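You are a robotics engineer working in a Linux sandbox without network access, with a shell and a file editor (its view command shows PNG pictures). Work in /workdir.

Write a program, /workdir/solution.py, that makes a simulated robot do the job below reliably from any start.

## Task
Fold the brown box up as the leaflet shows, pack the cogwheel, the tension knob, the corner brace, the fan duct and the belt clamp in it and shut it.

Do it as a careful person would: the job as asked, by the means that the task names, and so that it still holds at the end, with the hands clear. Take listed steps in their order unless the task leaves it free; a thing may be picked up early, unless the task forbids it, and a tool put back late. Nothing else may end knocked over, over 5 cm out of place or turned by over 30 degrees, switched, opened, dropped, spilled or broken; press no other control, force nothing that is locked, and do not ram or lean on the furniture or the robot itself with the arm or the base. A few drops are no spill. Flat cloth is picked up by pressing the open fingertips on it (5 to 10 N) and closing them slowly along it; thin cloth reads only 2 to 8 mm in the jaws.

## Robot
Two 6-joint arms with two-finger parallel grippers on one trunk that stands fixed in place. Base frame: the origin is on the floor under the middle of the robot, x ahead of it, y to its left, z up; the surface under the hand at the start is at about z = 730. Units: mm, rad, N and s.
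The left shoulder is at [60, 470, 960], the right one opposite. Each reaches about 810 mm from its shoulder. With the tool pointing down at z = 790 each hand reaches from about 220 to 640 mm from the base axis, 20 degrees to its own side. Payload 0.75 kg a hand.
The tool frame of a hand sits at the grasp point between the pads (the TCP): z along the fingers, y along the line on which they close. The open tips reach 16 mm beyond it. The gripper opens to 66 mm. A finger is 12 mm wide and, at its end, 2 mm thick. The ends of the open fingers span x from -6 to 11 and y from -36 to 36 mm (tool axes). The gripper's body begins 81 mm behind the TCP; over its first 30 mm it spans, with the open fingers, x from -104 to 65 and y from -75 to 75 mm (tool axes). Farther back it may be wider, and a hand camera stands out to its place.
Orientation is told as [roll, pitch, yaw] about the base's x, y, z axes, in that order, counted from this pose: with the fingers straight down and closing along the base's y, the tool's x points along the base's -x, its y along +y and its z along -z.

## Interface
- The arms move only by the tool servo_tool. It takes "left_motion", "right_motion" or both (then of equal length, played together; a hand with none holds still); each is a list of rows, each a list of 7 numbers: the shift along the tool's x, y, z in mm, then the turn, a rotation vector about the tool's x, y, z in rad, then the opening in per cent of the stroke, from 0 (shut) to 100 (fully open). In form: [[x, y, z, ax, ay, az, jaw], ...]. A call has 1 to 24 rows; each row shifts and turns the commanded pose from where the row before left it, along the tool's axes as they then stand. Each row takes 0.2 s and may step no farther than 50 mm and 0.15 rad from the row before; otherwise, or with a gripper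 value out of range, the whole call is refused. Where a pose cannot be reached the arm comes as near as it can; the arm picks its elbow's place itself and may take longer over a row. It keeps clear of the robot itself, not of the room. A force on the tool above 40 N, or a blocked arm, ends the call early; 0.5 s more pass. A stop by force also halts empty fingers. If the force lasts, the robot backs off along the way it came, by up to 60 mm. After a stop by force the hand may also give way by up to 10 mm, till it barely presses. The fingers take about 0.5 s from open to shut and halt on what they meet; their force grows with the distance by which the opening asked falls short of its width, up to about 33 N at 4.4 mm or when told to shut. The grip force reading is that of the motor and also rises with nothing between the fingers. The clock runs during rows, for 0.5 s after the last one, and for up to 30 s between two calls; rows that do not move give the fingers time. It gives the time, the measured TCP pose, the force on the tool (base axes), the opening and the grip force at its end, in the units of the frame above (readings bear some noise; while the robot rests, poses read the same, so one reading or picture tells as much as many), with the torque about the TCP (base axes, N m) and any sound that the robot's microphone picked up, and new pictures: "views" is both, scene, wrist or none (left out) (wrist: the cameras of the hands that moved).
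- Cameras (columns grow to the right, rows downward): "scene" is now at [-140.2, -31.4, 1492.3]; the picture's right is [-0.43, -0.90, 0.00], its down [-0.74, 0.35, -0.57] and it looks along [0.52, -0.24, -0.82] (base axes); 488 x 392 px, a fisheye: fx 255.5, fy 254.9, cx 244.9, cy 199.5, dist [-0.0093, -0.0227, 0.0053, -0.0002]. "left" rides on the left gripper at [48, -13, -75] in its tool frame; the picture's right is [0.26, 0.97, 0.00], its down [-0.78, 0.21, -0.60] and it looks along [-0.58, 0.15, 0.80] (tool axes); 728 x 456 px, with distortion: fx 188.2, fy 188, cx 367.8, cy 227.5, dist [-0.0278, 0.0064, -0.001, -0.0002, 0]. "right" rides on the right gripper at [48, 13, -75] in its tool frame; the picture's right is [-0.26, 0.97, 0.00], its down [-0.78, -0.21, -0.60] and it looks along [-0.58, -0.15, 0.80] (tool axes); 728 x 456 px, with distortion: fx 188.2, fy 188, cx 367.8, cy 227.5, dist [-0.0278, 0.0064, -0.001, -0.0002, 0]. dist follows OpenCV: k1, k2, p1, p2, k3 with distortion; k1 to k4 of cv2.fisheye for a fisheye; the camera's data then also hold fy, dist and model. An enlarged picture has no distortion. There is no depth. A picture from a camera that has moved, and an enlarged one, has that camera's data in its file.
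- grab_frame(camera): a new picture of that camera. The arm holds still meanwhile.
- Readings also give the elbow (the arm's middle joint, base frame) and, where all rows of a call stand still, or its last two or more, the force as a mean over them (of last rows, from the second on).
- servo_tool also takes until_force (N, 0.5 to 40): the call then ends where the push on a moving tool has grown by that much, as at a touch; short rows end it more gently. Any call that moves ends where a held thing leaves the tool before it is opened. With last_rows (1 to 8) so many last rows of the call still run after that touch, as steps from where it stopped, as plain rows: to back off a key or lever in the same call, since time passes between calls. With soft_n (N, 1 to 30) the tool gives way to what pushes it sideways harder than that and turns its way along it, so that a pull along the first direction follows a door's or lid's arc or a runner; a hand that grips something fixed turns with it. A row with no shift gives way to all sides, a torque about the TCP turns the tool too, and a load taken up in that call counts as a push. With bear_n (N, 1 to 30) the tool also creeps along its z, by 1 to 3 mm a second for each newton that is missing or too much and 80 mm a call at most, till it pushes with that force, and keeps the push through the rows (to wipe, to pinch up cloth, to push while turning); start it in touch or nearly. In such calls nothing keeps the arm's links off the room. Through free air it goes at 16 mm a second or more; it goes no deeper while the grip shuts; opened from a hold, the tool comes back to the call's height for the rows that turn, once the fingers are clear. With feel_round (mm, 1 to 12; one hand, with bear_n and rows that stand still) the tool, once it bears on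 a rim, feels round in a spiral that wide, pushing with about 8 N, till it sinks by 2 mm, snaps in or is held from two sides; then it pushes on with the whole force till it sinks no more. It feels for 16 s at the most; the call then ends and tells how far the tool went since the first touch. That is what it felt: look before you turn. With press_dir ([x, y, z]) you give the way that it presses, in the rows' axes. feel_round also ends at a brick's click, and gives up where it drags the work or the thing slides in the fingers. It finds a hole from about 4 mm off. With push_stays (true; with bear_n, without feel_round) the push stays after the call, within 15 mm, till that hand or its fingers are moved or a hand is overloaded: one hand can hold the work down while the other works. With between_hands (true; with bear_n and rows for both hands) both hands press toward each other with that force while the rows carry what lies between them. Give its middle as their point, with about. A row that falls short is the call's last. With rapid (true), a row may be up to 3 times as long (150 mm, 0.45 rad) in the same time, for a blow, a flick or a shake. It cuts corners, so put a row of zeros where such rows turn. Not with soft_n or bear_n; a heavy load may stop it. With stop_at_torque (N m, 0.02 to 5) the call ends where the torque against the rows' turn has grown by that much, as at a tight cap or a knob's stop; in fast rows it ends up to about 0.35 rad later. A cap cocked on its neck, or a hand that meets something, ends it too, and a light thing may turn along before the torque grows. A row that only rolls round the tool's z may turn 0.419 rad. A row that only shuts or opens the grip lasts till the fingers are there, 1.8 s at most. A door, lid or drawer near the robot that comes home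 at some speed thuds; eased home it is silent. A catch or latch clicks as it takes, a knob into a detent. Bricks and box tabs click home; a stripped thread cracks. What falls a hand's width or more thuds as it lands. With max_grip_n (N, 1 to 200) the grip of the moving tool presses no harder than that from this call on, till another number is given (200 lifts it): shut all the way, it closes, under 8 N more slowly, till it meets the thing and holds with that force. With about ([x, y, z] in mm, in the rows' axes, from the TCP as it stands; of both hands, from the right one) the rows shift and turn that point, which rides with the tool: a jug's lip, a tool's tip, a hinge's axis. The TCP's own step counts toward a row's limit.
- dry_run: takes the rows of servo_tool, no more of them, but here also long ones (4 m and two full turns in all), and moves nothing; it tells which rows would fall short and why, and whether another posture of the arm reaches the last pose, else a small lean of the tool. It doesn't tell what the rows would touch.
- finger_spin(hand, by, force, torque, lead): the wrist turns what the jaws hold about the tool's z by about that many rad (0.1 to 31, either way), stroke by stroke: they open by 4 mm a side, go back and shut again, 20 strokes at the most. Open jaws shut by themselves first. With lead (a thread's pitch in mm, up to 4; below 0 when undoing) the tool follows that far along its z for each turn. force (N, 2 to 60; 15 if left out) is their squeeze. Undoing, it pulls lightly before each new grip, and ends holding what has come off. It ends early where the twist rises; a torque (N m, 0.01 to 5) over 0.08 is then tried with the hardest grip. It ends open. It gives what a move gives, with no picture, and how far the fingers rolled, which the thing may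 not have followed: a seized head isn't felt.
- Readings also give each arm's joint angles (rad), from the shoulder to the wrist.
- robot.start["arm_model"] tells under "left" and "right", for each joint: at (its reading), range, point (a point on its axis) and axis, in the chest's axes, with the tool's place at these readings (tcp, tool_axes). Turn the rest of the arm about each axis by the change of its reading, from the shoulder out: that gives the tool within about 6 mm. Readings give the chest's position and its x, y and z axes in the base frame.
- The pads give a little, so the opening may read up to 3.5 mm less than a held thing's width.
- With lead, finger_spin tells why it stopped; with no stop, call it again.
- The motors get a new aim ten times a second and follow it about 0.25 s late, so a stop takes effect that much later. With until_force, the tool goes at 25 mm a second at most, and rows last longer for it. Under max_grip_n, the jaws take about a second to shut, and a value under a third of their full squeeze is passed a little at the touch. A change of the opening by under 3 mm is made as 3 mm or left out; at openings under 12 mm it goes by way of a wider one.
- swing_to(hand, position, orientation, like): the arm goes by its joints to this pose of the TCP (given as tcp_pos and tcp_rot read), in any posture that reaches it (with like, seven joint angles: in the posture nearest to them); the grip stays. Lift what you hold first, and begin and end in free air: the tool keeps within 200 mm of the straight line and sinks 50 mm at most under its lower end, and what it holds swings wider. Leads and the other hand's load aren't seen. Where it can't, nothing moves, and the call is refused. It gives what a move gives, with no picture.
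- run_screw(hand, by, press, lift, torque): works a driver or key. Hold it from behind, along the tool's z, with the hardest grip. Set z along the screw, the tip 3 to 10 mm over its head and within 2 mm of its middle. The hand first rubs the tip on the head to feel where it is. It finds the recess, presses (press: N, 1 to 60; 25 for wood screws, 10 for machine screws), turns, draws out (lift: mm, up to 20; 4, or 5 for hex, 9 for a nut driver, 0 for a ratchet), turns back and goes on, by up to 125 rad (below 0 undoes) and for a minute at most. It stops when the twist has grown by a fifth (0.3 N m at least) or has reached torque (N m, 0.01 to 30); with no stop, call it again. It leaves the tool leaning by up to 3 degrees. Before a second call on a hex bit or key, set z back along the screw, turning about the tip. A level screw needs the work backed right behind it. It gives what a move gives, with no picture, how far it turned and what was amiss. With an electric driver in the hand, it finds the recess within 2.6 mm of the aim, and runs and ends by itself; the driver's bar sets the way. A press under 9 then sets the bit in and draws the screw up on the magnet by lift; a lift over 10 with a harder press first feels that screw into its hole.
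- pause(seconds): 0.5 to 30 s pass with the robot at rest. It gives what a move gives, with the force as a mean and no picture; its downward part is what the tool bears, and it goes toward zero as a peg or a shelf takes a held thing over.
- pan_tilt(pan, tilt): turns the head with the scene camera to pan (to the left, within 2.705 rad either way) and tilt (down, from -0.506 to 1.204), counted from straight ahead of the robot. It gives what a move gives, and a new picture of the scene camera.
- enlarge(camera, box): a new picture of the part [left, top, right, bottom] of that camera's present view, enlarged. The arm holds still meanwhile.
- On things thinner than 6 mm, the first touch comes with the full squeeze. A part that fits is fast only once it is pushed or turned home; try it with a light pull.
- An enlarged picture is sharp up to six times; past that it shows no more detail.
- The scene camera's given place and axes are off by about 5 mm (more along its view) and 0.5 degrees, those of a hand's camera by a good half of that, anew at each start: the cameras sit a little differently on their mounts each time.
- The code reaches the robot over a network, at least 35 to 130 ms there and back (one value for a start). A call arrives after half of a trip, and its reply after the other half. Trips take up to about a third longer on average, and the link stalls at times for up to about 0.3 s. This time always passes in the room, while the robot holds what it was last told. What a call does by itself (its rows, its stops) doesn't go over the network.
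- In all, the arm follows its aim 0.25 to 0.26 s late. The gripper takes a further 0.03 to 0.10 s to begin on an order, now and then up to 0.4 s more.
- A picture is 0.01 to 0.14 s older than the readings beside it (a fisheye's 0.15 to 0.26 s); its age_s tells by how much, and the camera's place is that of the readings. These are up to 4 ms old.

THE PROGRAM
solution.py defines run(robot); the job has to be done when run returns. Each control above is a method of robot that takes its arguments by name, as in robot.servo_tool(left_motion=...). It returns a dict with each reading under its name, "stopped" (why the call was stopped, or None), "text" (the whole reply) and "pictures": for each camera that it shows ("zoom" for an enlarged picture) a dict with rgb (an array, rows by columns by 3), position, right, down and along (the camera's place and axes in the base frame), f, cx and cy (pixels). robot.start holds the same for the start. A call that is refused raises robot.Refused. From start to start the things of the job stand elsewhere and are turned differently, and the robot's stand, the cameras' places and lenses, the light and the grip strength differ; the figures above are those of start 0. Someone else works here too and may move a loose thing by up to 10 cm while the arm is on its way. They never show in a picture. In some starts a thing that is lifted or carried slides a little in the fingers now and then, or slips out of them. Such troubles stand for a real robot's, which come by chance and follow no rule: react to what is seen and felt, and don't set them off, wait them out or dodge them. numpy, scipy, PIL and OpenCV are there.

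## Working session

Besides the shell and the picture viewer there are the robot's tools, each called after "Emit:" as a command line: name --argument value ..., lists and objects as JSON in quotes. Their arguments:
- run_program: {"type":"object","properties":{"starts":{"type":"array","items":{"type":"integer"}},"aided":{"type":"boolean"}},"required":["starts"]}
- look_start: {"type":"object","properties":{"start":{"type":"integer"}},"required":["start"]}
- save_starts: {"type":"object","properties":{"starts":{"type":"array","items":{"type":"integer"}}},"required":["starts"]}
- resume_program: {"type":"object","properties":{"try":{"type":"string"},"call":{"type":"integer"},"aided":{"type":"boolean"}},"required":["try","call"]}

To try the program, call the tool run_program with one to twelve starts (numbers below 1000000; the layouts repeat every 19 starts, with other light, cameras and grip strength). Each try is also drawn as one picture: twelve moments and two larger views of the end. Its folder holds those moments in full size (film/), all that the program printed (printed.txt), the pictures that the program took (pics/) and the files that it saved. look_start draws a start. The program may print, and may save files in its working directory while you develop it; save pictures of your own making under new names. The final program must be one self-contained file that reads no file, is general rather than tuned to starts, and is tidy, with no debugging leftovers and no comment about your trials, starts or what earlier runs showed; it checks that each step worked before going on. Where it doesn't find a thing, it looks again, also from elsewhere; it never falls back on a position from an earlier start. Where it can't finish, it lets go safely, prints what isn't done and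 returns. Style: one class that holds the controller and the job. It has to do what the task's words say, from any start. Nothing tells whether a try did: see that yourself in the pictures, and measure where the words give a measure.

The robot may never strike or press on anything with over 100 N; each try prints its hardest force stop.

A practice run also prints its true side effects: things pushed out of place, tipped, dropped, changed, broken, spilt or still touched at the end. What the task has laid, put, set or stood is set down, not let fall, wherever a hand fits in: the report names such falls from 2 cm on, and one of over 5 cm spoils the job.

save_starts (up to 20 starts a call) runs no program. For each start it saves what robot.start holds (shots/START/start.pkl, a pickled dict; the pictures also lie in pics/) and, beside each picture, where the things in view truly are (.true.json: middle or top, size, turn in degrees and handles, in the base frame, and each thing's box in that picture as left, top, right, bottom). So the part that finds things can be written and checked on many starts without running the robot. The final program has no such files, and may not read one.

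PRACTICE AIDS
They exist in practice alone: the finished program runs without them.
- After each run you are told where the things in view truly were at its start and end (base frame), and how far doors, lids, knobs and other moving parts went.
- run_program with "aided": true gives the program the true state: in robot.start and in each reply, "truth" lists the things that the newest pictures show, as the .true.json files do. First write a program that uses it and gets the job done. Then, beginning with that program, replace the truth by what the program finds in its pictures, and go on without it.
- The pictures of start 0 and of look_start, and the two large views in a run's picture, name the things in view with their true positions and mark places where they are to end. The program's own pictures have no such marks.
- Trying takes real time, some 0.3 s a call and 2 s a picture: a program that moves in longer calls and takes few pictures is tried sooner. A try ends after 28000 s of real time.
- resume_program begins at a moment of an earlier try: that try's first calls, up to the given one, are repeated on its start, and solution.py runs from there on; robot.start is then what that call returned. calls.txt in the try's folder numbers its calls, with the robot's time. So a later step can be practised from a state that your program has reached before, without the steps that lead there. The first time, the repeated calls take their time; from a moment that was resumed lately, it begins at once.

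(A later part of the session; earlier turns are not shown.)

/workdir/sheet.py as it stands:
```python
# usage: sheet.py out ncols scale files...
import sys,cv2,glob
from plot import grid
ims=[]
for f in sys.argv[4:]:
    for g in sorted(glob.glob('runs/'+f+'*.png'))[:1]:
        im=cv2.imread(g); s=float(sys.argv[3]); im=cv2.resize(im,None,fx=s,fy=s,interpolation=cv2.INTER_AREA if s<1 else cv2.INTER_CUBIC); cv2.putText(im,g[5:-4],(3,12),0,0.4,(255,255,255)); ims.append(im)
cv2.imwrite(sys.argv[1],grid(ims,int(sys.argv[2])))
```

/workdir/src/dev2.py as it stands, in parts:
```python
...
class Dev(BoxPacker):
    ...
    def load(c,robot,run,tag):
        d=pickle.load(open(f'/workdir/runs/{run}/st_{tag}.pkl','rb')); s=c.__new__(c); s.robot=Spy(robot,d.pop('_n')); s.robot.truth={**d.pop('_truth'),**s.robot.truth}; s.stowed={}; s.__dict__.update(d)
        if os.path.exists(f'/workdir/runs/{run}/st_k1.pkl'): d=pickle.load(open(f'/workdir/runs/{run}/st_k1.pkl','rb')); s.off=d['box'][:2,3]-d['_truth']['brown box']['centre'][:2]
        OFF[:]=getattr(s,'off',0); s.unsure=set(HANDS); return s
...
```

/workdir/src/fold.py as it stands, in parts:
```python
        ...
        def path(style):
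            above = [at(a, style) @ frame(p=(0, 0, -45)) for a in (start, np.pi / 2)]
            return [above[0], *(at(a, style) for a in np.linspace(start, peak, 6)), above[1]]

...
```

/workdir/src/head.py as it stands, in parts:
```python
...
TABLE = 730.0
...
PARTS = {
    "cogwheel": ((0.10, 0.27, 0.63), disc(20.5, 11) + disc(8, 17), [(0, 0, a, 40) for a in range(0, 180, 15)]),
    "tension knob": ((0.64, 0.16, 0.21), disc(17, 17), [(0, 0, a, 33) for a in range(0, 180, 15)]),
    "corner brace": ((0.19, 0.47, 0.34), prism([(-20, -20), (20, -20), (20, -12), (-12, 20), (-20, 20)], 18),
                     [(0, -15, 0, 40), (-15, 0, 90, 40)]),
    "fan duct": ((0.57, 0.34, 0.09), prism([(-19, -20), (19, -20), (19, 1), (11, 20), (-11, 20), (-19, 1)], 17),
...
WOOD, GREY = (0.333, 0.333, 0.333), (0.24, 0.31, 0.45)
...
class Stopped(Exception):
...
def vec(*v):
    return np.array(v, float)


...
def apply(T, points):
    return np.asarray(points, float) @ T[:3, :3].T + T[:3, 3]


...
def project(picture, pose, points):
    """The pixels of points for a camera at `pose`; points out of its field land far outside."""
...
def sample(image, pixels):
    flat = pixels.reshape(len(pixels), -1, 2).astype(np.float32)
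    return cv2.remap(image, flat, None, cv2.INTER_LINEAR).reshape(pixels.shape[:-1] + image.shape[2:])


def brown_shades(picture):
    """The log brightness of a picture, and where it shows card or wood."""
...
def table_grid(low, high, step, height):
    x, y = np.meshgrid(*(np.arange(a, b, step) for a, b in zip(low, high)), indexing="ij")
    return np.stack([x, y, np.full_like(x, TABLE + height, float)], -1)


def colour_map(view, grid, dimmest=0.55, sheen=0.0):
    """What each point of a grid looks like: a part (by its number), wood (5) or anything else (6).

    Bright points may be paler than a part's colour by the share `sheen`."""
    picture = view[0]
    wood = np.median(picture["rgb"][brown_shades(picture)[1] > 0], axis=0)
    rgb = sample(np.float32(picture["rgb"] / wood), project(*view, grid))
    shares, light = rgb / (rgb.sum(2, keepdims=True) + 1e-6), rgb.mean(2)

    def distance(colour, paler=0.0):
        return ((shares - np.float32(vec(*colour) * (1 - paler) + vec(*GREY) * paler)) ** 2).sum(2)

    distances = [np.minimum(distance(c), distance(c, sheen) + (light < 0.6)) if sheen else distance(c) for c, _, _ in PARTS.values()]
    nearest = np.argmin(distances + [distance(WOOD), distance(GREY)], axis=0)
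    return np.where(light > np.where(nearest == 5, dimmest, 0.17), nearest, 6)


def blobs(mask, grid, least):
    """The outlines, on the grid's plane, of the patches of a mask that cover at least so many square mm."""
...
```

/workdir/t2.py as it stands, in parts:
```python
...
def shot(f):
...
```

View /workdir/v/a.png

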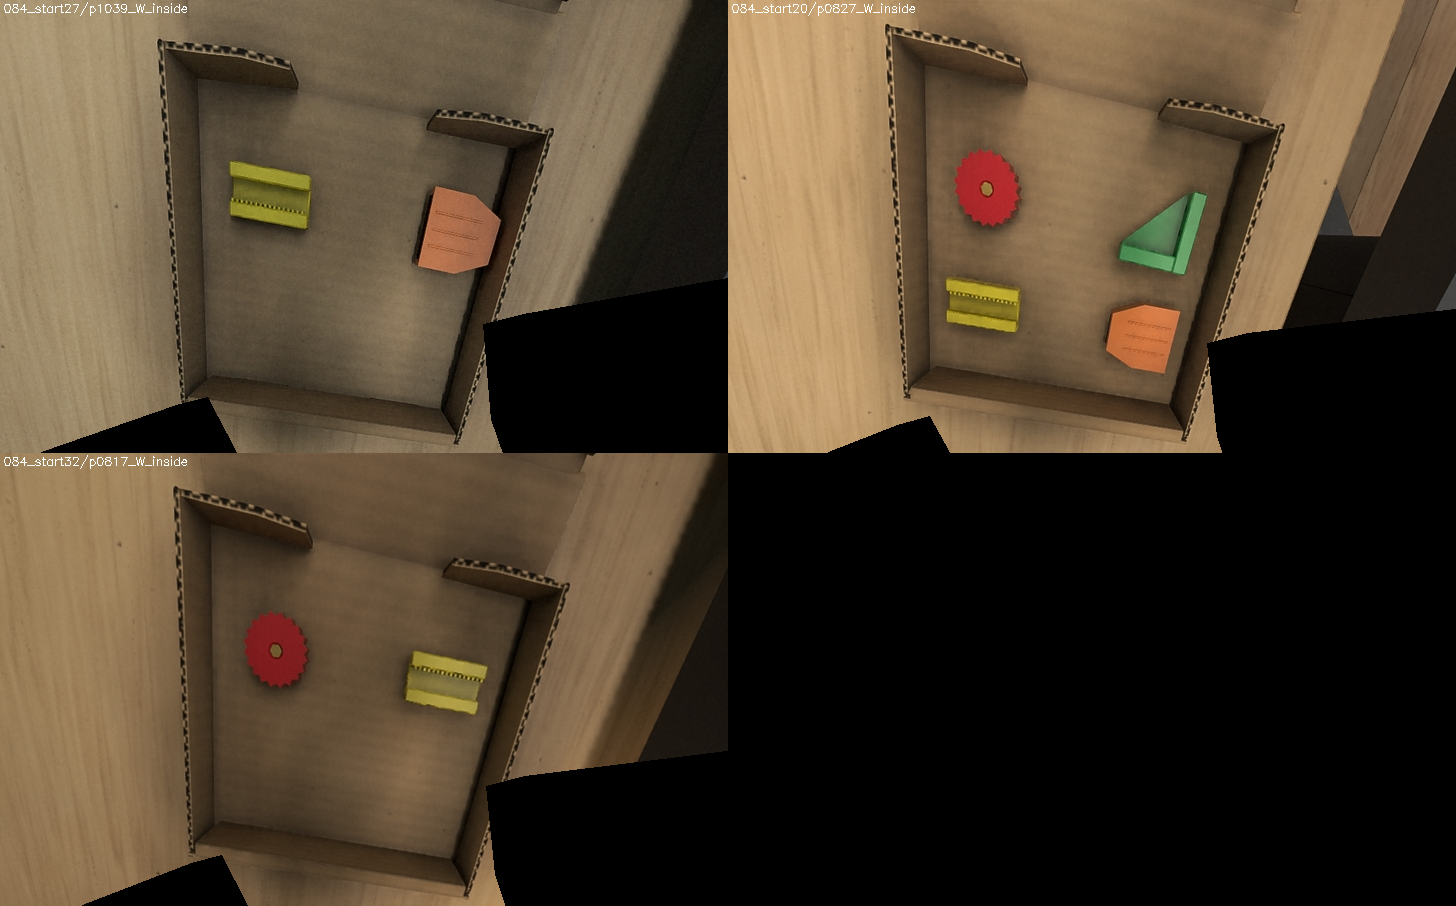

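```bash
cd /workdir; cat > d15.py <<'E'
from t2 import *
import collections
rows=collections.defaultdict(list)
for f in sorted(glob.glob('runs/0[6-8]*/p*_W_inside.pkl')+glob.glob('runs/0[6-8]*/p*_P_*.pkl')+glob.glob('runs/0[6-8]*/p*_V.pkl')):
    try: d=shot(f)
    except Exception as e: continue
    pic,pose=d['view']; kind=os.path.basename(f)[6]
    wood=np.median(pic['rgb'][brown_shades(pic)[1]>0],axis=0)
    for n in PARTS:
        if n not in d['fresh'] or (kind=='P' and n not in f): continue
        c=np.array(d['truth'][n]['centre'],float); c[:2]+=d['off']
        g=table_grid(c[:2]-13,c[:2]+13,1.,c[2]-TABLE+4)
        px=project(pic,pose,g)
        if px.min()<0 or px[...,0].max()>pic['rgb'].shape[1] or px[...,1].max()>pic['rgb'].shape[0]: continue
        rgb=sample(np.float32(pic['rgb']/wood),px).reshape(-1,3)
        if rgb.sum(1).min()<0.01: continue
        sh=rgb/rgb.sum(1,keepdims=True); m=np.median(sh,0)
        rows[n].append((kind,d['id'],m,np.median(rgb.mean(1)),wood/wood.sum()))
pickle.dump(dict(rows),open('v/cols.pkl','wb'))
W,H=1300,1000
im=np.full((H,W,3),255,np.uint8)
def P(m): return int(W/2+(m[0]-m[2])*1100),int(H-100-(m[1]-0.1)*1900)
col=dict(zip(PARTS,[(255,0,0),(0,0,255),(0,180,0),(0,140,255),(0,200,200)]))
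for n,r in rows.items():
    for k,i,m,l,w in r:
        cv2.drawMarker(im,P(m),col[n],{'W':cv2.MARKER_SQUARE,'P':cv2.MARKER_TILTED_CROSS,'V':cv2.MARKER_CROSS}[k],7)
    cv2.circle(im,P(PARTS[n][0]),9,(0,0,0),2)
cv2.circle(im,P(WOOD),9,(0,0,0),2); cv2.circle(im,P(GREY),9,(128,128,128),2)
cv2.imwrite('v/a.png',im); print({n:len(r) for n,r in rows.items()})
E
python3 d15.py; ls -la runs/084_start27/log.txt runs/084_start20/log.txt runs/084_start32/log.txt; nproc
```

```text
{'cogwheel': 474, 'tension knob': 516, 'corner brace': 491, 'fan duct': 524, 'belt clamp': 545}
-rw-r--r-- 1 agent agent 8087 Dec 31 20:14 runs/084_start20/log.txt
-rw-r--r-- 1 agent agent 8181 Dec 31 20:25 runs/084_start27/log.txt
-rw-r--r-- 1 agent agent 7835 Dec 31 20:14 runs/084_start32/log.txt
2
```

View /workdir/v/a.png

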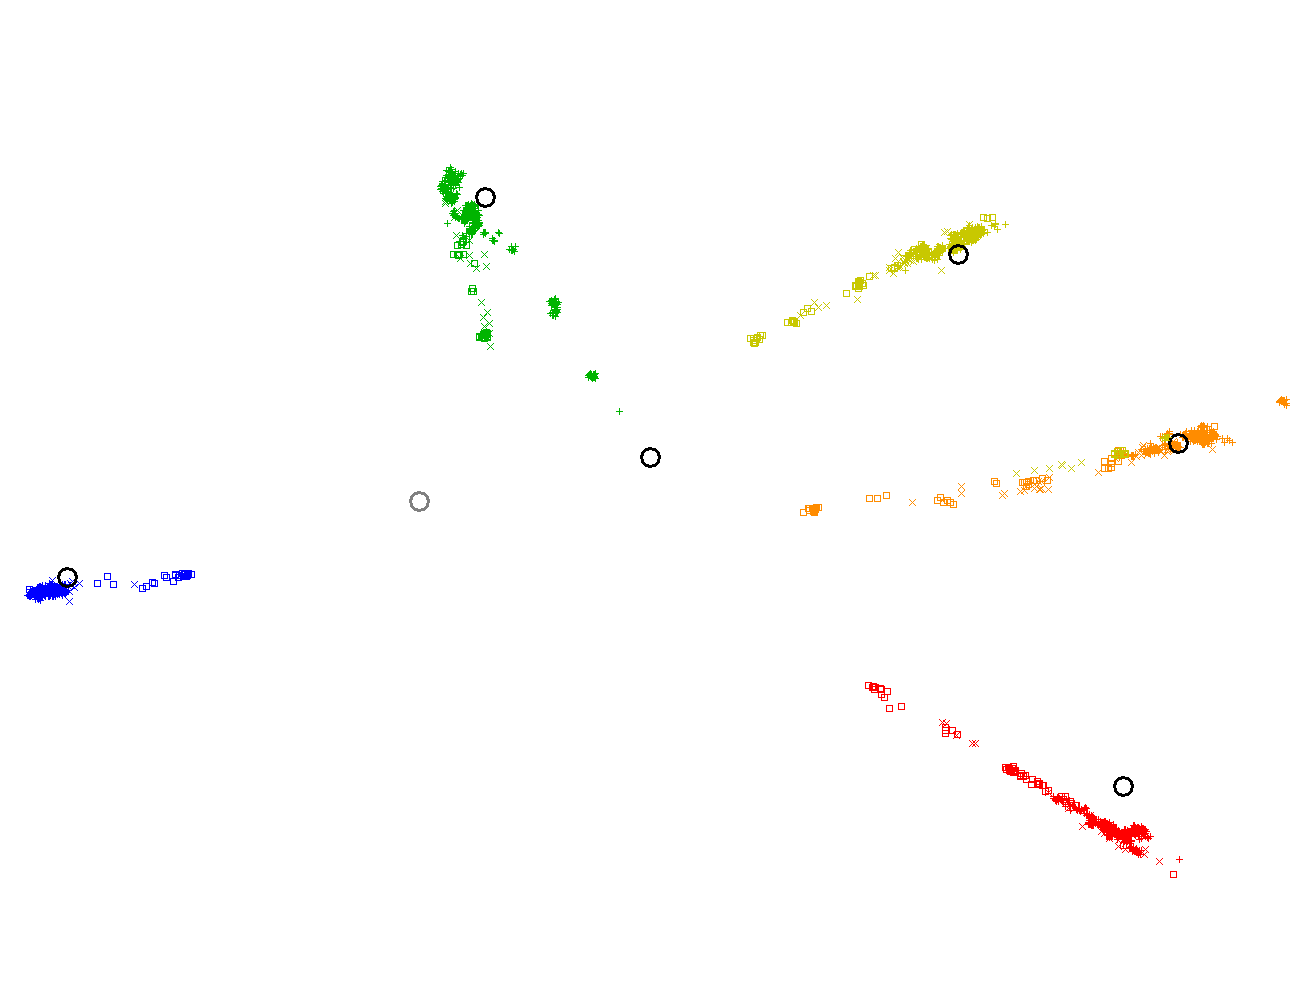

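```bash
cd /workdir; cp -r src old/src_ctx13; python3 - <<'E'
import re
p='src/head.py'; s=open(p).read()
s=s.replace("""    distances = [np.minimum(distance(c), distance(c, sheen) + (light < 0.6)) if sheen else distance(c) for c, _, _ in PARTS.values()]
""","""    distances = [np.min([distance(c, k) + (light < 1.6 * k) for k in np.arange(0, sheen + 0.01, 0.25)], axis=0)
                 for c, _, _ in PARTS.values()]
""")
s=s.replace("(0.64, 0.16, 0.21)","(0.64, 0.15, 0.21)").replace("(0.19, 0.47, 0.34)","(0.18, 0.47, 0.35)")
open(p,'w').write(s)
E
cat > d16.py <<'E'
from t2 import *
SH=float(sys.argv[1])
R=pickle.load(open('v/cols.pkl','rb'))
for n,r in R.items():
    c=vec(*PARTS[n][0]); g=vec(*GREY)
    a=np.array([((m-c)@(g-c)/((g-c)@(g-c)),l) for k,i,m,l,w in r if k!='V'])
    print(n,[ (round(float(lo),1),np.round(np.percentile(a[(a[:,0]>lo)&(a[:,0]<=lo+.1),1],[0,100]),2).tolist()) for lo in np.arange(-.1,.6,.1) if ((a[:,0]>lo)&(a[:,0]<=lo+.1)).any()])
bad=0;tot=0;areas=[];fa=[]
for f in sorted(glob.glob('runs/0[6-8]*/p*_W_inside.pkl')):
    d=shot(f); view=d['view']; B=d['box']
    grid=table_grid(B[:2,3]-130,B[:2,3]+130,1.,15); col=colour_map(view,grid,sheen=SH)
    ins=lambda p:(abs(apply(np.linalg.inv(B),p))[:2]<(80,75)).all()
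    for k,n in enumerate(PARTS):
        t=d['truth'].get(n); 
        if t is None: continue
        c=np.array(t['centre'],float); c[:2]+=d['off']; T=ins(c)
        got=[(cv2.contourArea(np.float32(o)),vec(*cv2.minAreaRect(np.float32(o))[0],TABLE)) for o in blobs(col==k,grid,30)]
        got=[(a,p) for a,p in got if ins(p)]
        tot+=T
        ok=[a for a,p in got if T and np.linalg.norm((p-c)[:2])<15]; fa+=[(a,n,d['id']) for a,p in got if not(T and np.linalg.norm((p-c)[:2])<15)]
        if T: areas.append((max(ok+[0]),n,d['id']))
print(tot,sorted(areas)[:22]); print('false',sorted(fa)[::-1][:12])
E
python3 d16.py 0.5
```

```text
cogwheel [(-0.1, [0.46, 0.56]), (0.0, [0.54, 0.67]), (0.1, [0.59, 0.74]), (0.2, [0.73, 0.82]), (0.3, [0.71, 0.81])]
tension knob [(-0.1, [0.32, 0.69]), (0.0, [0.42, 0.7]), (0.1, [0.51, 0.68]), (0.2, [0.59, 0.73]), (0.3, [0.76, 0.86])]
corner brace [(-0.1, [0.46, 0.61]), (0.0, [0.35, 0.59]), (0.1, [0.51, 0.74]), (0.2, [0.54, 0.88]), (0.3, [0.72, 0.92]), (0.4, [0.79, 0.93])]
fan duct [(-0.1, [0.63, 0.84]), (0.0, [0.54, 0.77]), (0.1, [0.63, 0.87]), (0.2, [0.73, 0.92]), (0.3, [0.87, 1.02]), (0.4, [1.02, 1.16])]
belt clamp [(-0.1, [0.61, 0.88]), (0.0, [0.57, 0.91]), (0.1, [0.67, 0.91]), (0.2, [0.73, 1.04]), (0.3, [1.02, 1.21])]
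231 [(0, 'belt clamp', '084/20/0875'), (0, 'belt clamp', '084/20/0886'), (0, 'belt clamp', '084/20/0900'), (0, 'belt clamp', '084/20/0914'), (0, 'belt clamp', '084/20/0928'), (0, 'belt clamp', '084/20/0942'), (0, 'belt clamp', '084/20/0956'), (0, 'belt clamp', '084/20/0970'), (0, 'belt clamp', '084/20/0988'), (779.0, 'tension knob', '084/23/0925'), (787.0, 'tension knob', '084/23/0877'), (789.0, 'tension knob', '084/23/0861'), (790.5, 'tension knob', '084/23/0893'), (791.0, 'tension knob', '084/30/0913'), (794.500039100647, 'tension knob', '063/19/0734'), (795.5, 'tension knob', '063/19/0686'), (795.5, 'tension knob', '063/19/0718'), (797.5, 'tension knob', '084/23/0909'), (802.5, 'tension knob', '084/28/0872'), (803.0, 'tension knob', '063/19/0702'), (804.0, 'tension knob', '063/19/0752'), (805.4999542236328, 'tension knob', '084/28/0856')]
false [(121.0, 'belt clamp', '084/20/0988'), (118.0, 'belt clamp', '084/20/0942'), (117.00000083446503, 'belt clamp', '084/20/0956'), (116.5, 'belt clamp', '084/20/0900'), (115.5, 'belt clamp', '084/20/0914'), (115.0, 'belt clamp', '084/20/0970'), (114.0, 'belt clamp', '084/20/0928'), (114.0, 'belt clamp', '084/20/0886'), (113.5, 'belt clamp', '084/20/0875')]
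```

```bash
cd /workdir; ls runs/084_start22 | grep -E "p(09[6-9]|10)" | grep png; sed -n 975,1004p runs/084_start22/calls.txt | cut -c1-220; for s in 23 28 30 31; do ./lg 084_start$s 12 13 | cut -c1-600; done
```

```text
p0969_S_base.png
p0971_W_inside.png
p0973_S_lid.png
p0975_W_lid.png
p1005_S_lid.png
p1007_W_lid.png
p1009_S_lid.png
p1011_W_lid.png
p1013_S_lid.png
p1015_W_lid.png
p1017_S_lid.png
p1025_S_lid.png
p1027_W_lid.png
p1029_S_lid.png
p1037_S_lid.png
p1039_W_lid.png
p1041_S_lid.png
p1049_S_lid.png
p1051_W_lid.png
p1053_S_lid.png
p1061_S_lid.png
p1063_W_lid.png
p1065_S_lid.png
p1073_S_lid.png
p1075_W_lid.png
975 2401.7 s enlarge
976 2409.6 s servo_tool
977 2413.7 s servo_tool
978 2415.1 s servo_tool
979 2417.3 s servo_tool
980 2420.9 s servo_tool
981 2423.0 s servo_tool
982 2428.4 s servo_tool
983 2434.1 s servo_tool
984 2435.3 s servo_tool
985 2440.9 s servo_tool
986 2444.2 s servo_tool
987 2446.2 s servo_tool
988 2448.1 s servo_tool
989 2449.2 s servo_tool
990 2450.6 s servo_tool
991 2451.8 s servo_tool
992 2452.8 s servo_tool
993 2453.9 s servo_tool
994 2454.8 s servo_tool
995 2456.0 s servo_tool
996 2457.1 s servo_tool
997 2458.1 s servo_tool
998 2460.6 s servo_tool
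999 2462.2 s servo_tool
1000 2463.8 s servo_tool
1001 2464.7 s swing_to
1002 2467.3 s servo_tool
1003 2468.2 s swing_to
1004 2472.2 s servo_tool
##### 084_start23 
== 12 shutting the lid (call 925) (336,-8,-0.8) [27,15]true[18,25] > 930 close_lid (342,-1,-1.4) [90,90]true[87,95]
== 13 taking the hands away (call 967) END cpu 240 {'front': 89, 'side-': 90, 'top': 93, 'front ear-': 90, 'inner': 86, 'side+': 90, 'back': 87, 'flap': 85, 'lid': 95, 'wing+': 89, 'wing-': 88, 'back ear-': 89, 'front ear+': 90, 'back ear+': 89}
##### 084_start28 
== 12 shutting the lid (call 904) (334,-12,0.0) [29,4] > 908 close_lid (334,-4,0.2) [88,92]
== 13 taking the hands away (call 946) END cpu 230 {'inner': 85, 'top': 94, 'front': 89, 'front ear+': 90, 'side-': 91, 'back': 88, 'back ear-': 89, 'wing-': 88, 'lid': 95, 'side+': 90, 'front ear-': 90, 'back ear+': 89, 'wing+': 90, 'flap': 85}
##### 084_start30 
== 12 shutting the lid (call 913) (338,-15,-0.7) [29,5] > 917 close_lid (337,-3,-1.2) [87,93]
== 13 taking the hands away (call 955) END cpu 227 {'front ear-': 90, 'front': 89, 'side-': 90, 'top': 93, 'inner': 86, 'back ear-': 90, 'front ear+': 90, 'back': 88, 'side+': 90, 'lid': 94, 'flap': 86, 'wing+': 89, 'wing-': 92, 'back ear+': 89}
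##### 084_start31 
== 12 shutting the lid (call 842) (335,-14,0.2) [32,2] > 846 close_lid (336,-5,0.3) [88,92]
== 13 taking the hands away (call 884) END cpu 218 {'front': 89, 'top': 93, 'inner': 86, 'front ear+': 90, 'front ear-': 90, 'side+': 90, 'side-': 90, 'back': 88, 'wing+': 88, 'lid': 94, 'flap': 85, 'back ear+': 89, 'back ear-': 89, 'wing-': 94}
```

```bash
cd /workdir; cat src/fold.py src/roll.py
```

```text
    # ---- folding

    def angle(self, name):
        """How far a crease is folded; for the inner wall, its double crease."""
        return self.angles[name] + (self.angles["top"] if name == "inner" else 0)

    def panel(self, name, **angles):
        """Where a panel of the flat blank now is."""
        return self.box @ panel_frames({**self.angles, **angles})[name]

    def crease(self, name):
        """A frame at the middle of a flap's crease: x toward its free edge when flat, z up."""
        out = np.cross(Z, vec(*PANELS[name][2], 0))
        return self.box @ frame(np.array([out, np.cross(Z, out), Z]).T, (*FLAPS[name][0], 0))

    @staticmethod
    def astride(crease, outer, lean, gap, style):
        """The pose with the fingers across a crease, the outer fingertip at (x, z), leaning inward."""
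        closing = vec(np.cos(lean), 0, np.sin(lean))
        return crease @ tool_pose(vec(outer[0], 0, outer[1]) - closing * gap / 2, np.cross(Y, closing), closing, style)

    def lever(self, name, most):
        """Raises a low flap: one fingertip holds the blank down while the other lifts the flap by its edge."""
        hand, length, start = "right", FLAPS[name][1], self.angle(name)
        crease = self.crease(name) @ frame(p=(-3, 0, 0))
        inner = vec(-min(60 - length, 20), CARD)
        reach = underside(length, start) - inner
        overlap = reach[1] + reach[0] * CARD / np.hypot(*reach)

        def lean(angle):
            reach = underside(length, angle) - inner
            return np.arctan2(reach[1], reach[0]) - np.arcsin(overlap / np.hypot(*reach))

        def at(angle, style):
            gap = np.sqrt(((underside(length, angle) - inner) ** 2).sum() - overlap ** 2)
            return self.astride(crease, inner + gap * vec(np.cos(lean(angle)), np.sin(lean(angle))), lean(angle), gap, style), gap

        end = max(a for a in np.linspace(start, most, 60) if lean(a) < 32 * DEG)
        style = self.easiest(hand, lambda style: [frame(p=12 * crease[:3, 0]) @ at(start, style)[0]]
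                             + [at(a, style)[0] for a in np.linspace(start, end, 3)], wrist=0.2)
        gap = at(start, style)[1]

        def outside(x, z):
            return self.astride(crease, (inner[0] + gap + x, z), -0.1, gap, style), gap

        self.travel(hand, *outside(9, 60))
        self.move(hand, [outside(9, 6)], rest=1)
        self.move(hand, [outside(9, -0.5)], 20, rest=1)
        crease = raised(crease, np.clip(self.pose(hand)[2, 3] - outside(9, 0)[0][2, 3], -1, 3))
        self.move(hand, [outside(9, 0.6), outside(0, 0.3)], 25, rest=1)
        T = raised(at(start, style)[0], -0.5)
        self.move(hand, [(T, gap), (T, gap), (T, gap, -5 * Z), (T, gap, -17 * Z)], 25, rest=2)
        press = -(17 + np.clip(22 - self.now[hand + "_wrist_force"][2], 0, 10)) * Z - 2 * crease[:3, 0]
        self.move(hand, [at(start, style) + (press,)])
        self.play({hand: [(self.aim[hand], max(gap - 12, 0), press)] * 3}, grip=13)
        # the jaws need time to take up the slack as the outer fingertip leaves the table
        way = [at(start + (end - start) * s ** 3, style) for s in np.linspace(0.15, 1, 44)]
        self.move(hand, [(T, max(gap - 12, 0), press) for T, gap in way], 40, grip=13)
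        self.now = self.robot.pause(seconds=5)
        self.move(hand, [(at(end, style)[0], self.now[hand + "_width"], press / 4)], rest=1, grip=3)
        self.back_off(hand)

    def draw(self, name):
        """Draws the blank outward with a fingertip against the slope of a raised flap."""
        crease = self.crease(name)
        style = self.easiest("right", lambda style: [self.astride(crease, (x, 5), 0, 0, style) for x in (0, 50)])
        low, far = (self.astride(crease, (x, CARD + 1), 0, 0, style) for x in (0, 50))
        self.travel("right", raised(low, 60), 0)
        self.move("right", [(raised(low, 8), 0)], 100)
        self.move("right", [(low, 0), (low, 0, -2 * Z), (far, 0, -2 * Z), (raised(far, 50), 0)], 40)

    def scoop(self, name, style):
        """Closes the fingers on a raised flap and so sets it upright; tells how far from the crease the tips are."""
        hand, length, start, crease = "right", FLAPS[name][1], self.angle(name), self.crease(name)
        bite = min(underside(length, start)[1] - 4.5, 16)

        def at(angle, before=0, beyond=0):
            edge = underside(length, angle)
            height = edge[1] - bite
            inner = (height - CARD / 2) / np.tan(angle) - CARD / 2 / np.sin(angle)
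            gap = max(edge[0] - inner, CARD) + before + beyond
            return self.astride(crease, (max(edge[0], inner + CARD) + beyond, height), 0, gap, style), gap

        T, gap = at(start, 9, 7)
        self.travel(hand, raised(T, 55), gap)
        self.move(hand, [(T, gap)], 80, rest=1)
        self.move(hand, [(at(a)[0], (at(a)[1] - 6) * (at(a)[1] > 19), -np.interp(a / DEG, (40, 60), (0, 4)) * Z)
                         for a in np.linspace(start, np.pi / 2, 8)], 25, rest=2)
        return length - bite

    def tip_over(self, name, style, radius, peak):
        """Bends a pinched flap over to `peak`, holds it till it has set, and lets go of it upright."""
        hand, crease, steep = "right", self.crease(name), 133 * DEG

        def at(angle, push=5):
            lean = min(angle, steep) - np.pi / 2
            gap = CARD + 10 * np.tan(angle - np.pi / 2 - lean)
            return self.astride(crease, underside(radius, angle), lean, gap, style), 0, -push * Z

        def reached():
            x, _, z = apply(np.linalg.inv(crease) @ self.pose(hand), (0, style[0] * self.now[hand + "_width"] / 2, TIP))
            return np.arctan2(z - CARD / 2, x) + np.arcsin(CARD / 2 / radius)

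        self.move(hand, [at(a) for a in np.linspace(np.pi / 2, min(peak, steep), 5)[1:]], 50, rest=1)
        if peak > steep:
            self.move(hand, [at(steep, 10)])
            push = 14
            for _ in range(4):
                self.move(hand, [at(peak, push)], 20, rest=2, grip=8)
                missing = (peak - reached()) / DEG
                if missing < 1.5 or push >= 28:
                    break
                push = min(push + 2 + 0.8 * missing, 28)
        self.now = self.robot.pause(seconds=14)
        self.move(hand, [at(a) for a in np.linspace(min(peak, steep), 95 * DEG, 4)], 50)
        T = at(95 * DEG)[0]
        self.move(hand, [(T, 18), (T, 18), (T @ frame(p=(0, 0, -40)), 18)], 80)

    def stand_up(self, name, peak):
        crease, length = self.crease(name), FLAPS[name][1]
        style = self.easiest("right", lambda style: [self.astride(crease, tip, lean * DEG, gap, style) for tip, lean, gap in (
            ((length + 3, 5), 0, 50), ((2, 22), 0, 3), ((-10, 20), 22, 3), ((-18, 15), 43, 5))])
        self.tip_over(name, style, self.scoop(name, style), peak)

    def turn_ear(self, name, peak):
        """Pinches an ear from above, turns it in to `peak`, holds it till it has set and lets go."""
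        hand, start, push = "right", self.angle(name), -6 * Z
        _, (_, y), axis, _ = PANELS[name]
        k = 1 if name[-1] == "+" else -1

        def at(angle, style, bearing=0):
            T = self.panel(name, **{name: angle}) @ tool_pose(vec(k * 116, y + axis[0] * 30, CARD / 2), -k * X, Z, style)
            return about(apply(T, Z * 8), self.box[:3, 0] * axis[0] * bearing * DEG) @ T

        def path(style):
            above = [at(a, style) @ frame(p=(0, 0, -45)) for a in (start, np.pi / 2)]
            return [above[0], *(at(a, style) for a in np.linspace(start, peak, 6)), above[1]]

        if min(self.strain_of(hand, path((flip, 0))) for flip in (1, -1)) > 2.5:
            peak = min(peak, start + 125 * DEG)                      # the wrist can't roll all the way at once
        style = self.easiest(hand, path)
        T = at(start, style)
        self.travel(hand, T @ frame(p=(0, 0, -45)), 26)
        self.move(hand, [(T, 26)], 80, rest=1)
        self.move(hand, [(T, 0), (T, 0), (T, 0), (T, 0, push)], 40)
        # a slight twist presses the box's other end on the table, so that it doesn't turn along
        self.move(hand, [(at(a, style, 5), 0, push) for a in np.linspace(start, peak, 9)], 50, rest=1)
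        self.now = self.robot.pause(seconds=14)
        self.move(hand, [(at(a, style), 0, push) for a in np.linspace(peak, 92 * DEG, 4)[1:]], 60)
        T = at(92 * DEG, style)
        self.move(hand, [(T, 0), (T, 18), (T, 18), (T @ frame(p=(0, 0, -40)), 18)], 80)

    def shift(self, goal):
        """Slides the box to `goal` by its far side wall."""
        hand, push = "right", -3 * Z

        def at(s, style, x=86.5):
            return blend(self.box, goal, s) @ tool_pose(vec(x, 0, 27), -Z, X, style)

        style = self.easiest(hand, lambda style: [at(s, style) for s in (0, 0.5, 1)])
        T, end = at(0, style), at(1, style)
        self.travel(hand, raised(at(0, style, 92), 60), 50)
        self.move(hand, [(at(0, style, 92), 50)], 80, rest=1)
        self.move(hand, [(T, 24), (T, 0), (T, 0), (T, 0), (T, 0, push)], 40)
        self.move(hand, [(at(s, style), 0, push) for s in np.linspace(0, 1, 5)[1:]], 60, rest=1)
        self.box = goal
        self.move(hand, [(end, 30), (end, 30), (raised(end, 60), 30)], 100)

    def in_box(self, y, z, lean, style=(1, 0), x=0):
        """A pose over the box, closing across it and leaning toward its front."""
        return self.box @ tool_pose(vec(x, y, z), vec(0, -np.sin(lean), -np.cos(lean)), X, style)

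    def pin(self, hand, T, gap, force):
        """Sets the fingertips down at T and leaves them pressing."""
        self.travel(hand, raised(T, 70), gap)
        self.move(hand, [(raised(T, 8), gap)], 100)
        self.move(hand, [(T, gap), (T, gap, -force * Z)], 30, rest=3)

    def unpin(self, hand):
        T = self.pose_at(hand, self.aim[hand])
        self.move(hand, [(T, None), (T @ frame(p=-70 * Z), None)], 100)

    def press(self, y, z, force):
        """Presses on the box from above with both fingertips, wide apart."""
        style = self.easiest("right", lambda style: [self.in_box(y, z + up, 0, style) for up in (0, 70)], tilts=(0, 10, -10, 20, -20))
        self.pin("right", self.in_box(y, z, 0, style), 60, force)
        self.unpin("right")

    def front_crease(self):
        return self.box @ frame(np.array([Y, -X, Z]).T, (0, 81.5, 0))

    @staticmethod
    def on_inner(front, fold, y):
        """(x, z) from the front crease of a point on the inner wall's outer face."""
        return apply(panel_frames(front_angles(front, fold))["inner"], (0, y, 0))[1:] - (81.5, 0)

    def lift_front(self):
        """Gets a finger under the raised edge of the inner wall and bends the front wall up with it."""
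        hand, crease, gap = "left", self.front_crease(), 56
        edge = self.on_inner(self.angle("front"), self.angle("inner"), 176)
        arc = [self.on_inner(a * DEG, 22 * DEG, 156) for a in np.linspace(25, 92, 8)]
        style = self.easiest(hand, lambda style: [self.astride(crease, tip, -40 * DEG, gap, style) for tip in (edge, arc[4], arc[-1])])

        def at(tip):
            return self.astride(crease, tip, -40 * DEG, gap, style), gap

        self.pin("right", self.in_box(-40, CARD, -0.5), 8, 24)
        self.travel(hand, *at((edge[0] + 15, 60)))
        self.move(hand, [at((edge[0] + 10, 8))], rest=1)
        self.move(hand, [at((edge[0] + 8, 1.5)) + (-3 * Z,), at((edge[0] - 0.8 * edge[1] - 2, 1.5))], 25, rest=1)
        self.move(hand, [at((edge[0] - 17, max(22, edge[1] + 5)))], 30)
        self.move(hand, [at(tip) for tip in arc if tip[1] > edge[1]], 40)
        self.now = self.robot.pause(seconds=4)
        self.move(hand, [at(arc[5]), at(arc[3]), at((90, 70)), at((100, 120))], 60)
        self.unpin("right")

    def follow(self, hand, waypoints):
        """Goes through [(pose, gap, push), ...] against a resistance, aiming the farther ahead the more the tool trails."""
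        ahead = np.zeros(3)
        for T, gap, push in waypoints:
            for _ in range(3):
                self.move(hand, [(frame(p=ahead) @ T, gap, push)], 30, rest=1)
                missing = apply(T - self.pose(hand), Z * TIP)
                ahead = np.clip(ahead + 0.7 * missing, -9, 9)
                if np.linalg.norm(missing) < 3:
                    break
        return ahead

    def over_front(self, outer, lean, gap, force=0, slant=0):
        """A waypoint with the left fingers across the front wall, the outer tip at (x, z), pushing down and inward."""
        crease = self.front_crease() @ frame(p=-57 * Y)
        push = -force * (np.cos(slant * DEG) * Z + np.sin(slant * DEG) * crease[:3, 0])
        return self.astride(crease, outer, lean * DEG, gap, (1, 0)), gap, push

    def outer_tip(self):
        return apply(np.linalg.inv(self.front_crease()) @ self.pose("left"), (0, self.now["left_width"] / 2, TIP))[::2]

    def hold_side(self, push):
        """Holds the far side upright with the right hand, which keeps the box in place and stops the front wall."""
        side = self.in_box(-38, 24, -35 * DEG, x=86.5)
        self.travel("right", raised(side, 60), 40)
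        self.move("right", [(side, 40)], 80, rest=1)
        self.move("right", [(side, 0), (side, 0), (side, 0), (side, 0, self.box[:3, :3] @ push)], 40)

    def leave_side(self):
        side = self.pose_at("right", self.aim["right"])
        self.move("right", [(side, 0), (side, 30), (side, 30), (side @ frame(p=-110 * Z), 30)], 100)

    def bend_top(self):
        """Sets the front wall upright and bends the inner wall in over its top.

        The fingertip bears close to the double crease, so that the first crease folds even if it is the stiffer one."""
        start, fold, gap = self.angle("front"), self.angle("inner"), 50
        way = [self.on_inner(a, fold, 143) for a in (start - 16 * DEG, *np.linspace(start, np.pi / 2, 4))]
        self.hold_side(vec(0, 6, -18))
        self.travel("left", *self.over_front(way[0] + (15, 45), -35, gap)[:2])
        self.move("left", [self.over_front(way[0], -35, gap)], 80)
        self.move("left", [self.over_front(tip, -35, gap) for tip in way[1:]], 40, rest=1)
        force, swept = 9, -np.inf
        for _ in range(24):
            tip = self.outer_tip()
            last, swept, radius = swept, np.arctan2(-tip[0], tip[1] - 46.5) / DEG, np.hypot(tip[0], tip[1] - 46.5)
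            force += np.interp(swept - last, (3, 12, 25), (2.5, 0, -1.5))
            if swept > 106 or force > 33:
                break
            slant = np.clip(75 - swept - 3 * (radius - 17), 5, 50)
            self.move("left", [self.over_front(tip, np.interp(swept, (20, 100), (-35, 5)), gap, force, slant)], 30, rest=1)
        self.now = self.robot.pause(seconds=8)
        self.move("left", [self.over_front(tip, lean, gap) for tip, lean in (
            (tip, 0), ((-9, 62), -15), ((15, 68), -35), ((35, 77), -35), ((45, 125), -35))], 50)
        self.leave_side()

    def sweep_inner(self):
        """Sweeps the inner wall down with the inner fingertip and squeezes it against the front wall, at its foot."""
        start, fold = self.angle("front"), self.angle("inner")

        def at(front, fold, force=0):
            y = np.interp(fold / DEG, (100, 150), (155, 168))
            tip = self.on_inner(front, fold, y) + (2 * max(np.cos(fold), 0), 0)
            outer = self.on_inner(front, 0, 126.6)[0] + np.interp(fold / DEG, (120, 150), (12, 7))
            lean = np.interp((front + fold) / DEG, (90, 180, 244), (-35, -15, -3))
            gap = np.clip((outer - tip[0]) / np.cos(lean * DEG), 14, 62)
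            return self.over_front(tip + gap * vec(np.cos(lean * DEG), np.sin(lean * DEG)), lean, gap,
                                   force * 27 / (y - 128), max(90 - fold / DEG, 0))

        first, gap, _ = at(start - 16 * DEG, fold)
        self.travel("left", frame(p=15 * self.box[:3, 1] + 45 * Z) @ first, gap)
        self.move("left", [(first, gap)], 80)
        self.move("left", [at(a, fold) for a in np.linspace(start, np.pi / 2, 4)], 40)
        lower = self.follow("left", [at(np.pi / 2, b, 8.5) for b in np.linspace(fold, 152 * DEG, 7)[1:]])[2]
        for z in (13, 10, 7):
            self.move("left", [(self.over_front((1.5, z + lower), 0, 10)[0], 0, -6 * Z)], 25, rest=4)
            if self.now["left_width"] < 11:
                self.move("left", [(self.over_front((1.5, z), 0, 10)[0], 0, -19 * Z)], 40, rest=2, grip=11)
                return
        raise Stopped("the inner wall does not close")

    def seat_tabs(self):
        """Rocks the pinch inward, so that the inner fingertip drags the inner wall down till its tabs click home."""
        inner = self.outer_tip() - (9, 0)
        T, gap, _ = self.over_front(inner + (9, 0), 0, 9)
        for lean in (6, 12, 18, 22):
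            across = vec(np.cos(lean * DEG), np.sin(lean * DEG))
            wider = across @ (9, 48 - inner[1])
            rocked = self.over_front(inner + wider * across, lean, wider)[0]
            if self.clicks < 2 and self.joints_for("left", rocked) is not None:
                T, gap = rocked, wider
                self.move("left", [(T, 0, -23 * Z)], 12, rest=4)
        self.move("left", [(T, gap + 12, -8 * Z)], 20, rest=2)

    def roll_front(self):
        """Rolls the inner wall down with the left hand and gets its tabs into their slots."""
        self.hold_side(vec(0, 0, -10))
        try:
            self.sweep_inner()
            self.leave_side()
            self.seat_tabs()
        finally:                                                     # the fingers open wide, as the inner wall may spring up
            z = self.outer_tip()[1]
            self.move("left", [self.over_front((8, z + up), 0, STROKE) for up in (4, 70)], 60)
```

```bash
cd /workdir; python3 sheet.py v/a.png 3 0.75 084_start22/p0973_S 084_start22/p1005_S 084_start22/p1007_W 084_start22/p0975_W 084_start22/p1041_S 084_start22/p1039_W; ./lg 084_start22 7 9 | cut -c1-900; grep -n "998" runs/084_start22/log.txt; cat runs/084_start22/printed.txt | head; ls runs/084_start22/film
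```

```text
##### 084_start22 
== 7 the far wing (call 564) > 567 shift (333,-98,0.0) [2] > 576 lever wing+ (331,-97,-0.9) [10] > 593 lever wing+ > 609 shift (333,-101,0.1) [25] > 618 lever wing+ (326,-97,-3.2) [50] > 635 stand_up wing+ > 648 shift (333,-102,0.0) [82] > 657 stand_up wing+ (328,-105,0.3) [92]
== 8 the near wing (call 672) > 675 carry belt clamp right tilt 0 w 24 from (514,-182,2.0) to [320.  60. 751.]
belt clamp:  (516,-181,0.0) (array([ 515.6, -181.6]), 180.0, 0) > 689 shift (388,-162,0.0) [3] > 698 lever wing- (388,-162,0.4) [4]true[0] > 715 lever wing- !! 724 (right hand):  55 N STOP lever self.move(hand, [(T, max(gap - 12, 0), press) for T, gap in (391,-161,1.3) [10] > 731 lever wing- !! 740 (right hand):  40 N STOP lever self.move(hand, [(T, max(gap - 12, 0), press) for T, gap in (395,-161,1.3) [27] > 747 stand_up wing- (395,-162,1.4) [94]
== 9 the tuck flap (call 761) (395,-162,1.7) [3] > 765 lever flap (394,-158,1.7) [3] > 782 lever flap (395,-145,1.3) [19] > 799 lever flap > 815 shift (386,-161,0.4) [37] > 824 stand_up flap (379,-154,1.4) [64]
152:   !! 998 servo_tool stopped in row 9 (left hand): the force on the tool passed its limit at 45 N (the readings are from after the 
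00_0s.png
01_47s.png
02_123s.png
03_209s.png
04_341s.png
05_690s.png
06_856s.png
07_1172s.png
08_1446s.png
09_1795s.png
10_2456s.png
11_2650s.png
```

View /workdir/v/a.png

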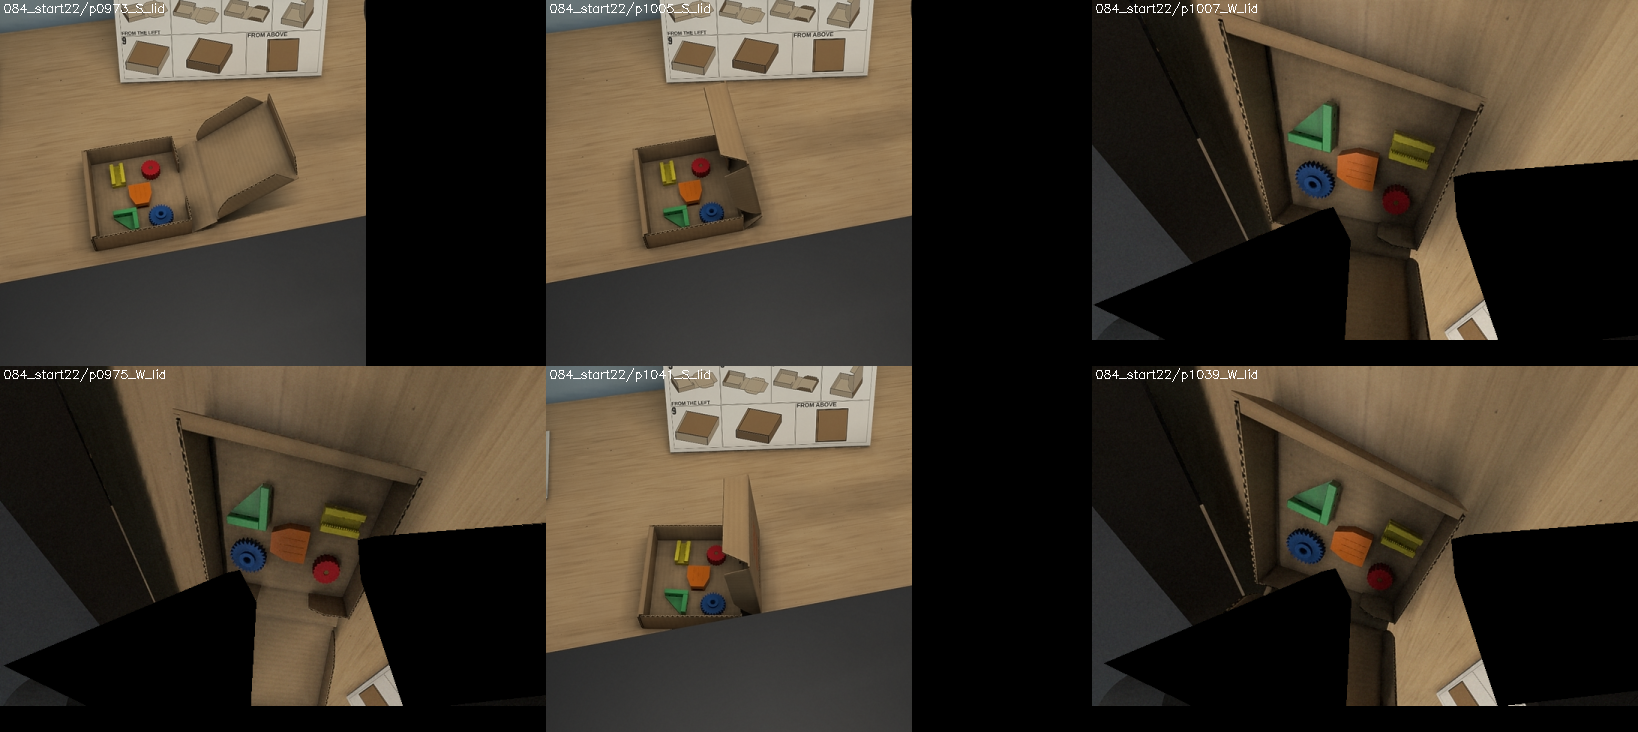

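```bash
cd /workdir; for s in 20 22 23 27; do ./lg 084_start$s 0 10 | grep -v "^[a-z ]*:  (" | sed -E 's/\(([0-9]+),(-?[0-9]+),(-?[0-9]+)\.[0-9]\) \[/[/g; s/> [0-9]+ />/g; s/ tilt [0-9]+ w [0-9]+ from.*//; s/\(call [0-9]+\)//' | cut -c1-520; done
```

```text
##### 084_start20 
== 0 finding the box  off [-2.5  1.6] (321,-153,6.2)
== 1 clearing the box's way  >carry cogwheel left
== 2 the far side  [3] >lever side+ [16] >lever side+ [30] >stand_up side+ [82]
== 3 the near side  >shift [2] >lever side- [2] >lever side- [19] >lever side- [33] >stand_up side- [87]
== 4 the front ears  >shift [-1] >turn_ear front ear+ >shift [80] [-12] >turn_ear front ear- >shift [85]
== 5 the back ears  [-1] >turn_ear back ear+ [92] [-13] >turn_ear back ear- [63] >turn_ear back ear- >shift [88]
== 6 the front wall  >shift [0,0,1] >lever inner [1,0,1]true[0,0,7] >lever inner >shift [0,4,9]true[0,0,16] >lift_front >carry corner brace left
== 7 the far wing  >shift [4]true[0] >lever wing+ [6]true[14] >lever wing+ >shift [27] >stand_up wing+ [93]
== 8 the near wing  >shift [0] >lever wing- !! 612 (right hand):  47 N STOP lever self.move(hand, [(T, max(gap - 12, 0), press) for T, gap in [12]true[17] >lever wing- [36] >stand_up wing- [83] >stand_up wing- [94]
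== 9 the tuck flap  [4]true[0] >lever flap [20] err(1,-3,0.4) >lever flap >shift [32] >stand_up flap [73]
== 10 the back wall  >shift [0,0] >raise_back [30,0]
##### 084_start22 
== 0 finding the box  off [-5.4  1.4] (294,-276,-8.1)
== 1 clearing the box's way  >carry tension knob left
== 2 the far side  [1] >lever side+ [9] >lever side+ [22] >draw side+ ?? locate 100 q 1.09 moved 46 (310,-269,-12.4) [20] >lever side+ [30] >stand_up side+ [82]
== 3 the near side  >shift [2] >lever side- [4]true[0] >lever side- [4]true[0] >lever side- [2] >lever side- [19] >lever side- [30] >stand_up side- [87]
== 4 the front ears  >shift [0] >turn_ear front ear+ [86] >shift [-9] >turn_ear front ear- >shift [81]
== 5 the back ears  [0] >turn_ear back ear+ [93] [-8] >turn_ear back ear- [69] >turn_ear back ear- [86]
== 6 the front wall  >carry fan duct left
== 7 the far wing  >shift [2] >lever wing+ [10] >lever wing+ >shift [25] >lever wing+ [50] >stand_up wing+ >shift [82] >stand_up wing+ [92]
== 8 the near wing  >carry belt clamp right
== 9 the tuck flap  [3] >lever flap [3] >lever flap [19] >lever flap >shift [37] >stand_up flap [64]
== 10 the back wall  >shift [0,0] >raise_back [32,0]true[29,5]
##### 084_start23 
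== 0 finding the box  off [0.5 0.7] (350,-140,-15.0)
== 1 clearing the box's way 
== 2 the far side  [1] >lever side+ [13] >lever side+ [24] >lever side+ [48] >stand_up side+ [83]
== 3 the near side  >shift [2] >lever side- [15] >lever side- [30] >stand_up side- >shift [85]
== 4 the front ears  >shift [-2] >turn_ear front ear+ >shift [81] [-2] >turn_ear front ear- >shift [80]
== 5 the back ears  [-2] err(-2,-2,0.4) >turn_ear back ear+ [94] [-4] >turn_ear back ear- :: 242 ["right hand out of reach, approached as far as the arm can: row 3 (row 3: the arm would meet the robot's body; short by 4.0 mm and 0.0 rad)"] STOP turn_ear self.move(hand, [(T, 26)], 80, rest=1) out of reach [-1] >turn_ear back ear- [73] >turn_ear back ear- >shift [87]
== 6 the front wall  >shift [1,0,0] >lever inner [1,0,2]true[0,0,9] >lever inner >shift [3,6,7]true[0,0,19] >lift_front >carry belt clamp left
== 7 the far wing  >shift [2] >lever wing+ [5] >lever wing+ [16]true[23] >lever wing+ >shift [33]true[39] >stand_up wing+ [76] >stand_up wing+ [93]
== 8 the near wing  >shift [0] >lever wing- !! 667 (right hand):  43 N STOP lever self.move(hand, [outside(9, 0.6), outside(0, 0.3)], 25, rest [4] >lever wing- !! 683 (right hand):  40 N STOP lever self.move(hand, [(T, max(gap - 12, 0), press) for T, gap in [14]true[18] >lever wing- >shift [27] >lever wing- [48] >stand_up wing- [89]
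== 9 the tuck flap  [0] >lever flap [16]true[20] >lever flap >shift [30] >stand_up flap [74]
== 10 the back wall  >shift [0,0] >raise_back ?? locate 831 q 0.74 moved 3 (324,-106,-3.5) ?? locate 831 q 0.74 moved 3 (324,-106,-3.5) [41,0]true[18,25]
##### 084_start27 
== 0 finding the box  off [-0.5  1.1] (317,-179,-22.9)
== 1 clearing the box's way  >carry corner brace left
== 2 the far side  [4]true[0] >lever side+ [4] >lever side+ [16] >draw side+ ?? locate 92 q 1.14 moved 40 (331,-180,-25.1) [16] >lever side+ [29] >stand_up side+ [84]
== 3 the near side  >shift [0] >lever side- [18] >lever side- [35] >stand_up side- [86]
== 4 the front ears  >shift [-1] >turn_ear front ear+ [86] [-13] >turn_ear front ear- ?? locate 226 q 0.06 moved 82 (298,-147,9.9) ?? locate 226 q 1.15 moved 69 (307,-234,-27.1) >carry fan duct left
== 5 the back ears  [-2] >turn_ear back ear+ [93] [-4] >turn_ear back ear- [91]
== 6 the front wall  >shift [1,0,1] >lever inner [2,0,1]true[0,0,12] >lever inner [2,2,18]true[0,1,26] >lift_front >carry tension knob left
== 7 the far wing  >shift [2] >lever wing+ >shift [6]true[14] >lever wing+ >shift [26]true[30] >lever wing+ >shift [43] >stand_up wing+ [83] >stand_up wing+ >shift [94]
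== 8 the near wing  >shift [3] >lever wing- [4]true[9] >lever wing- [23]true[27] >lever wing- >shift [43] >stand_up wing- [94]
== 9 the tuck flap  [3] q [107,60] >lever flap [24] >lever flap >shift [35] >stand_up flap [72]
== 10 the back wall  >shift [0,0] >raise_back [44,0]true[20,25] err(-3,-2,-2.1) q [36,60] [40,0]true[20,25]
```

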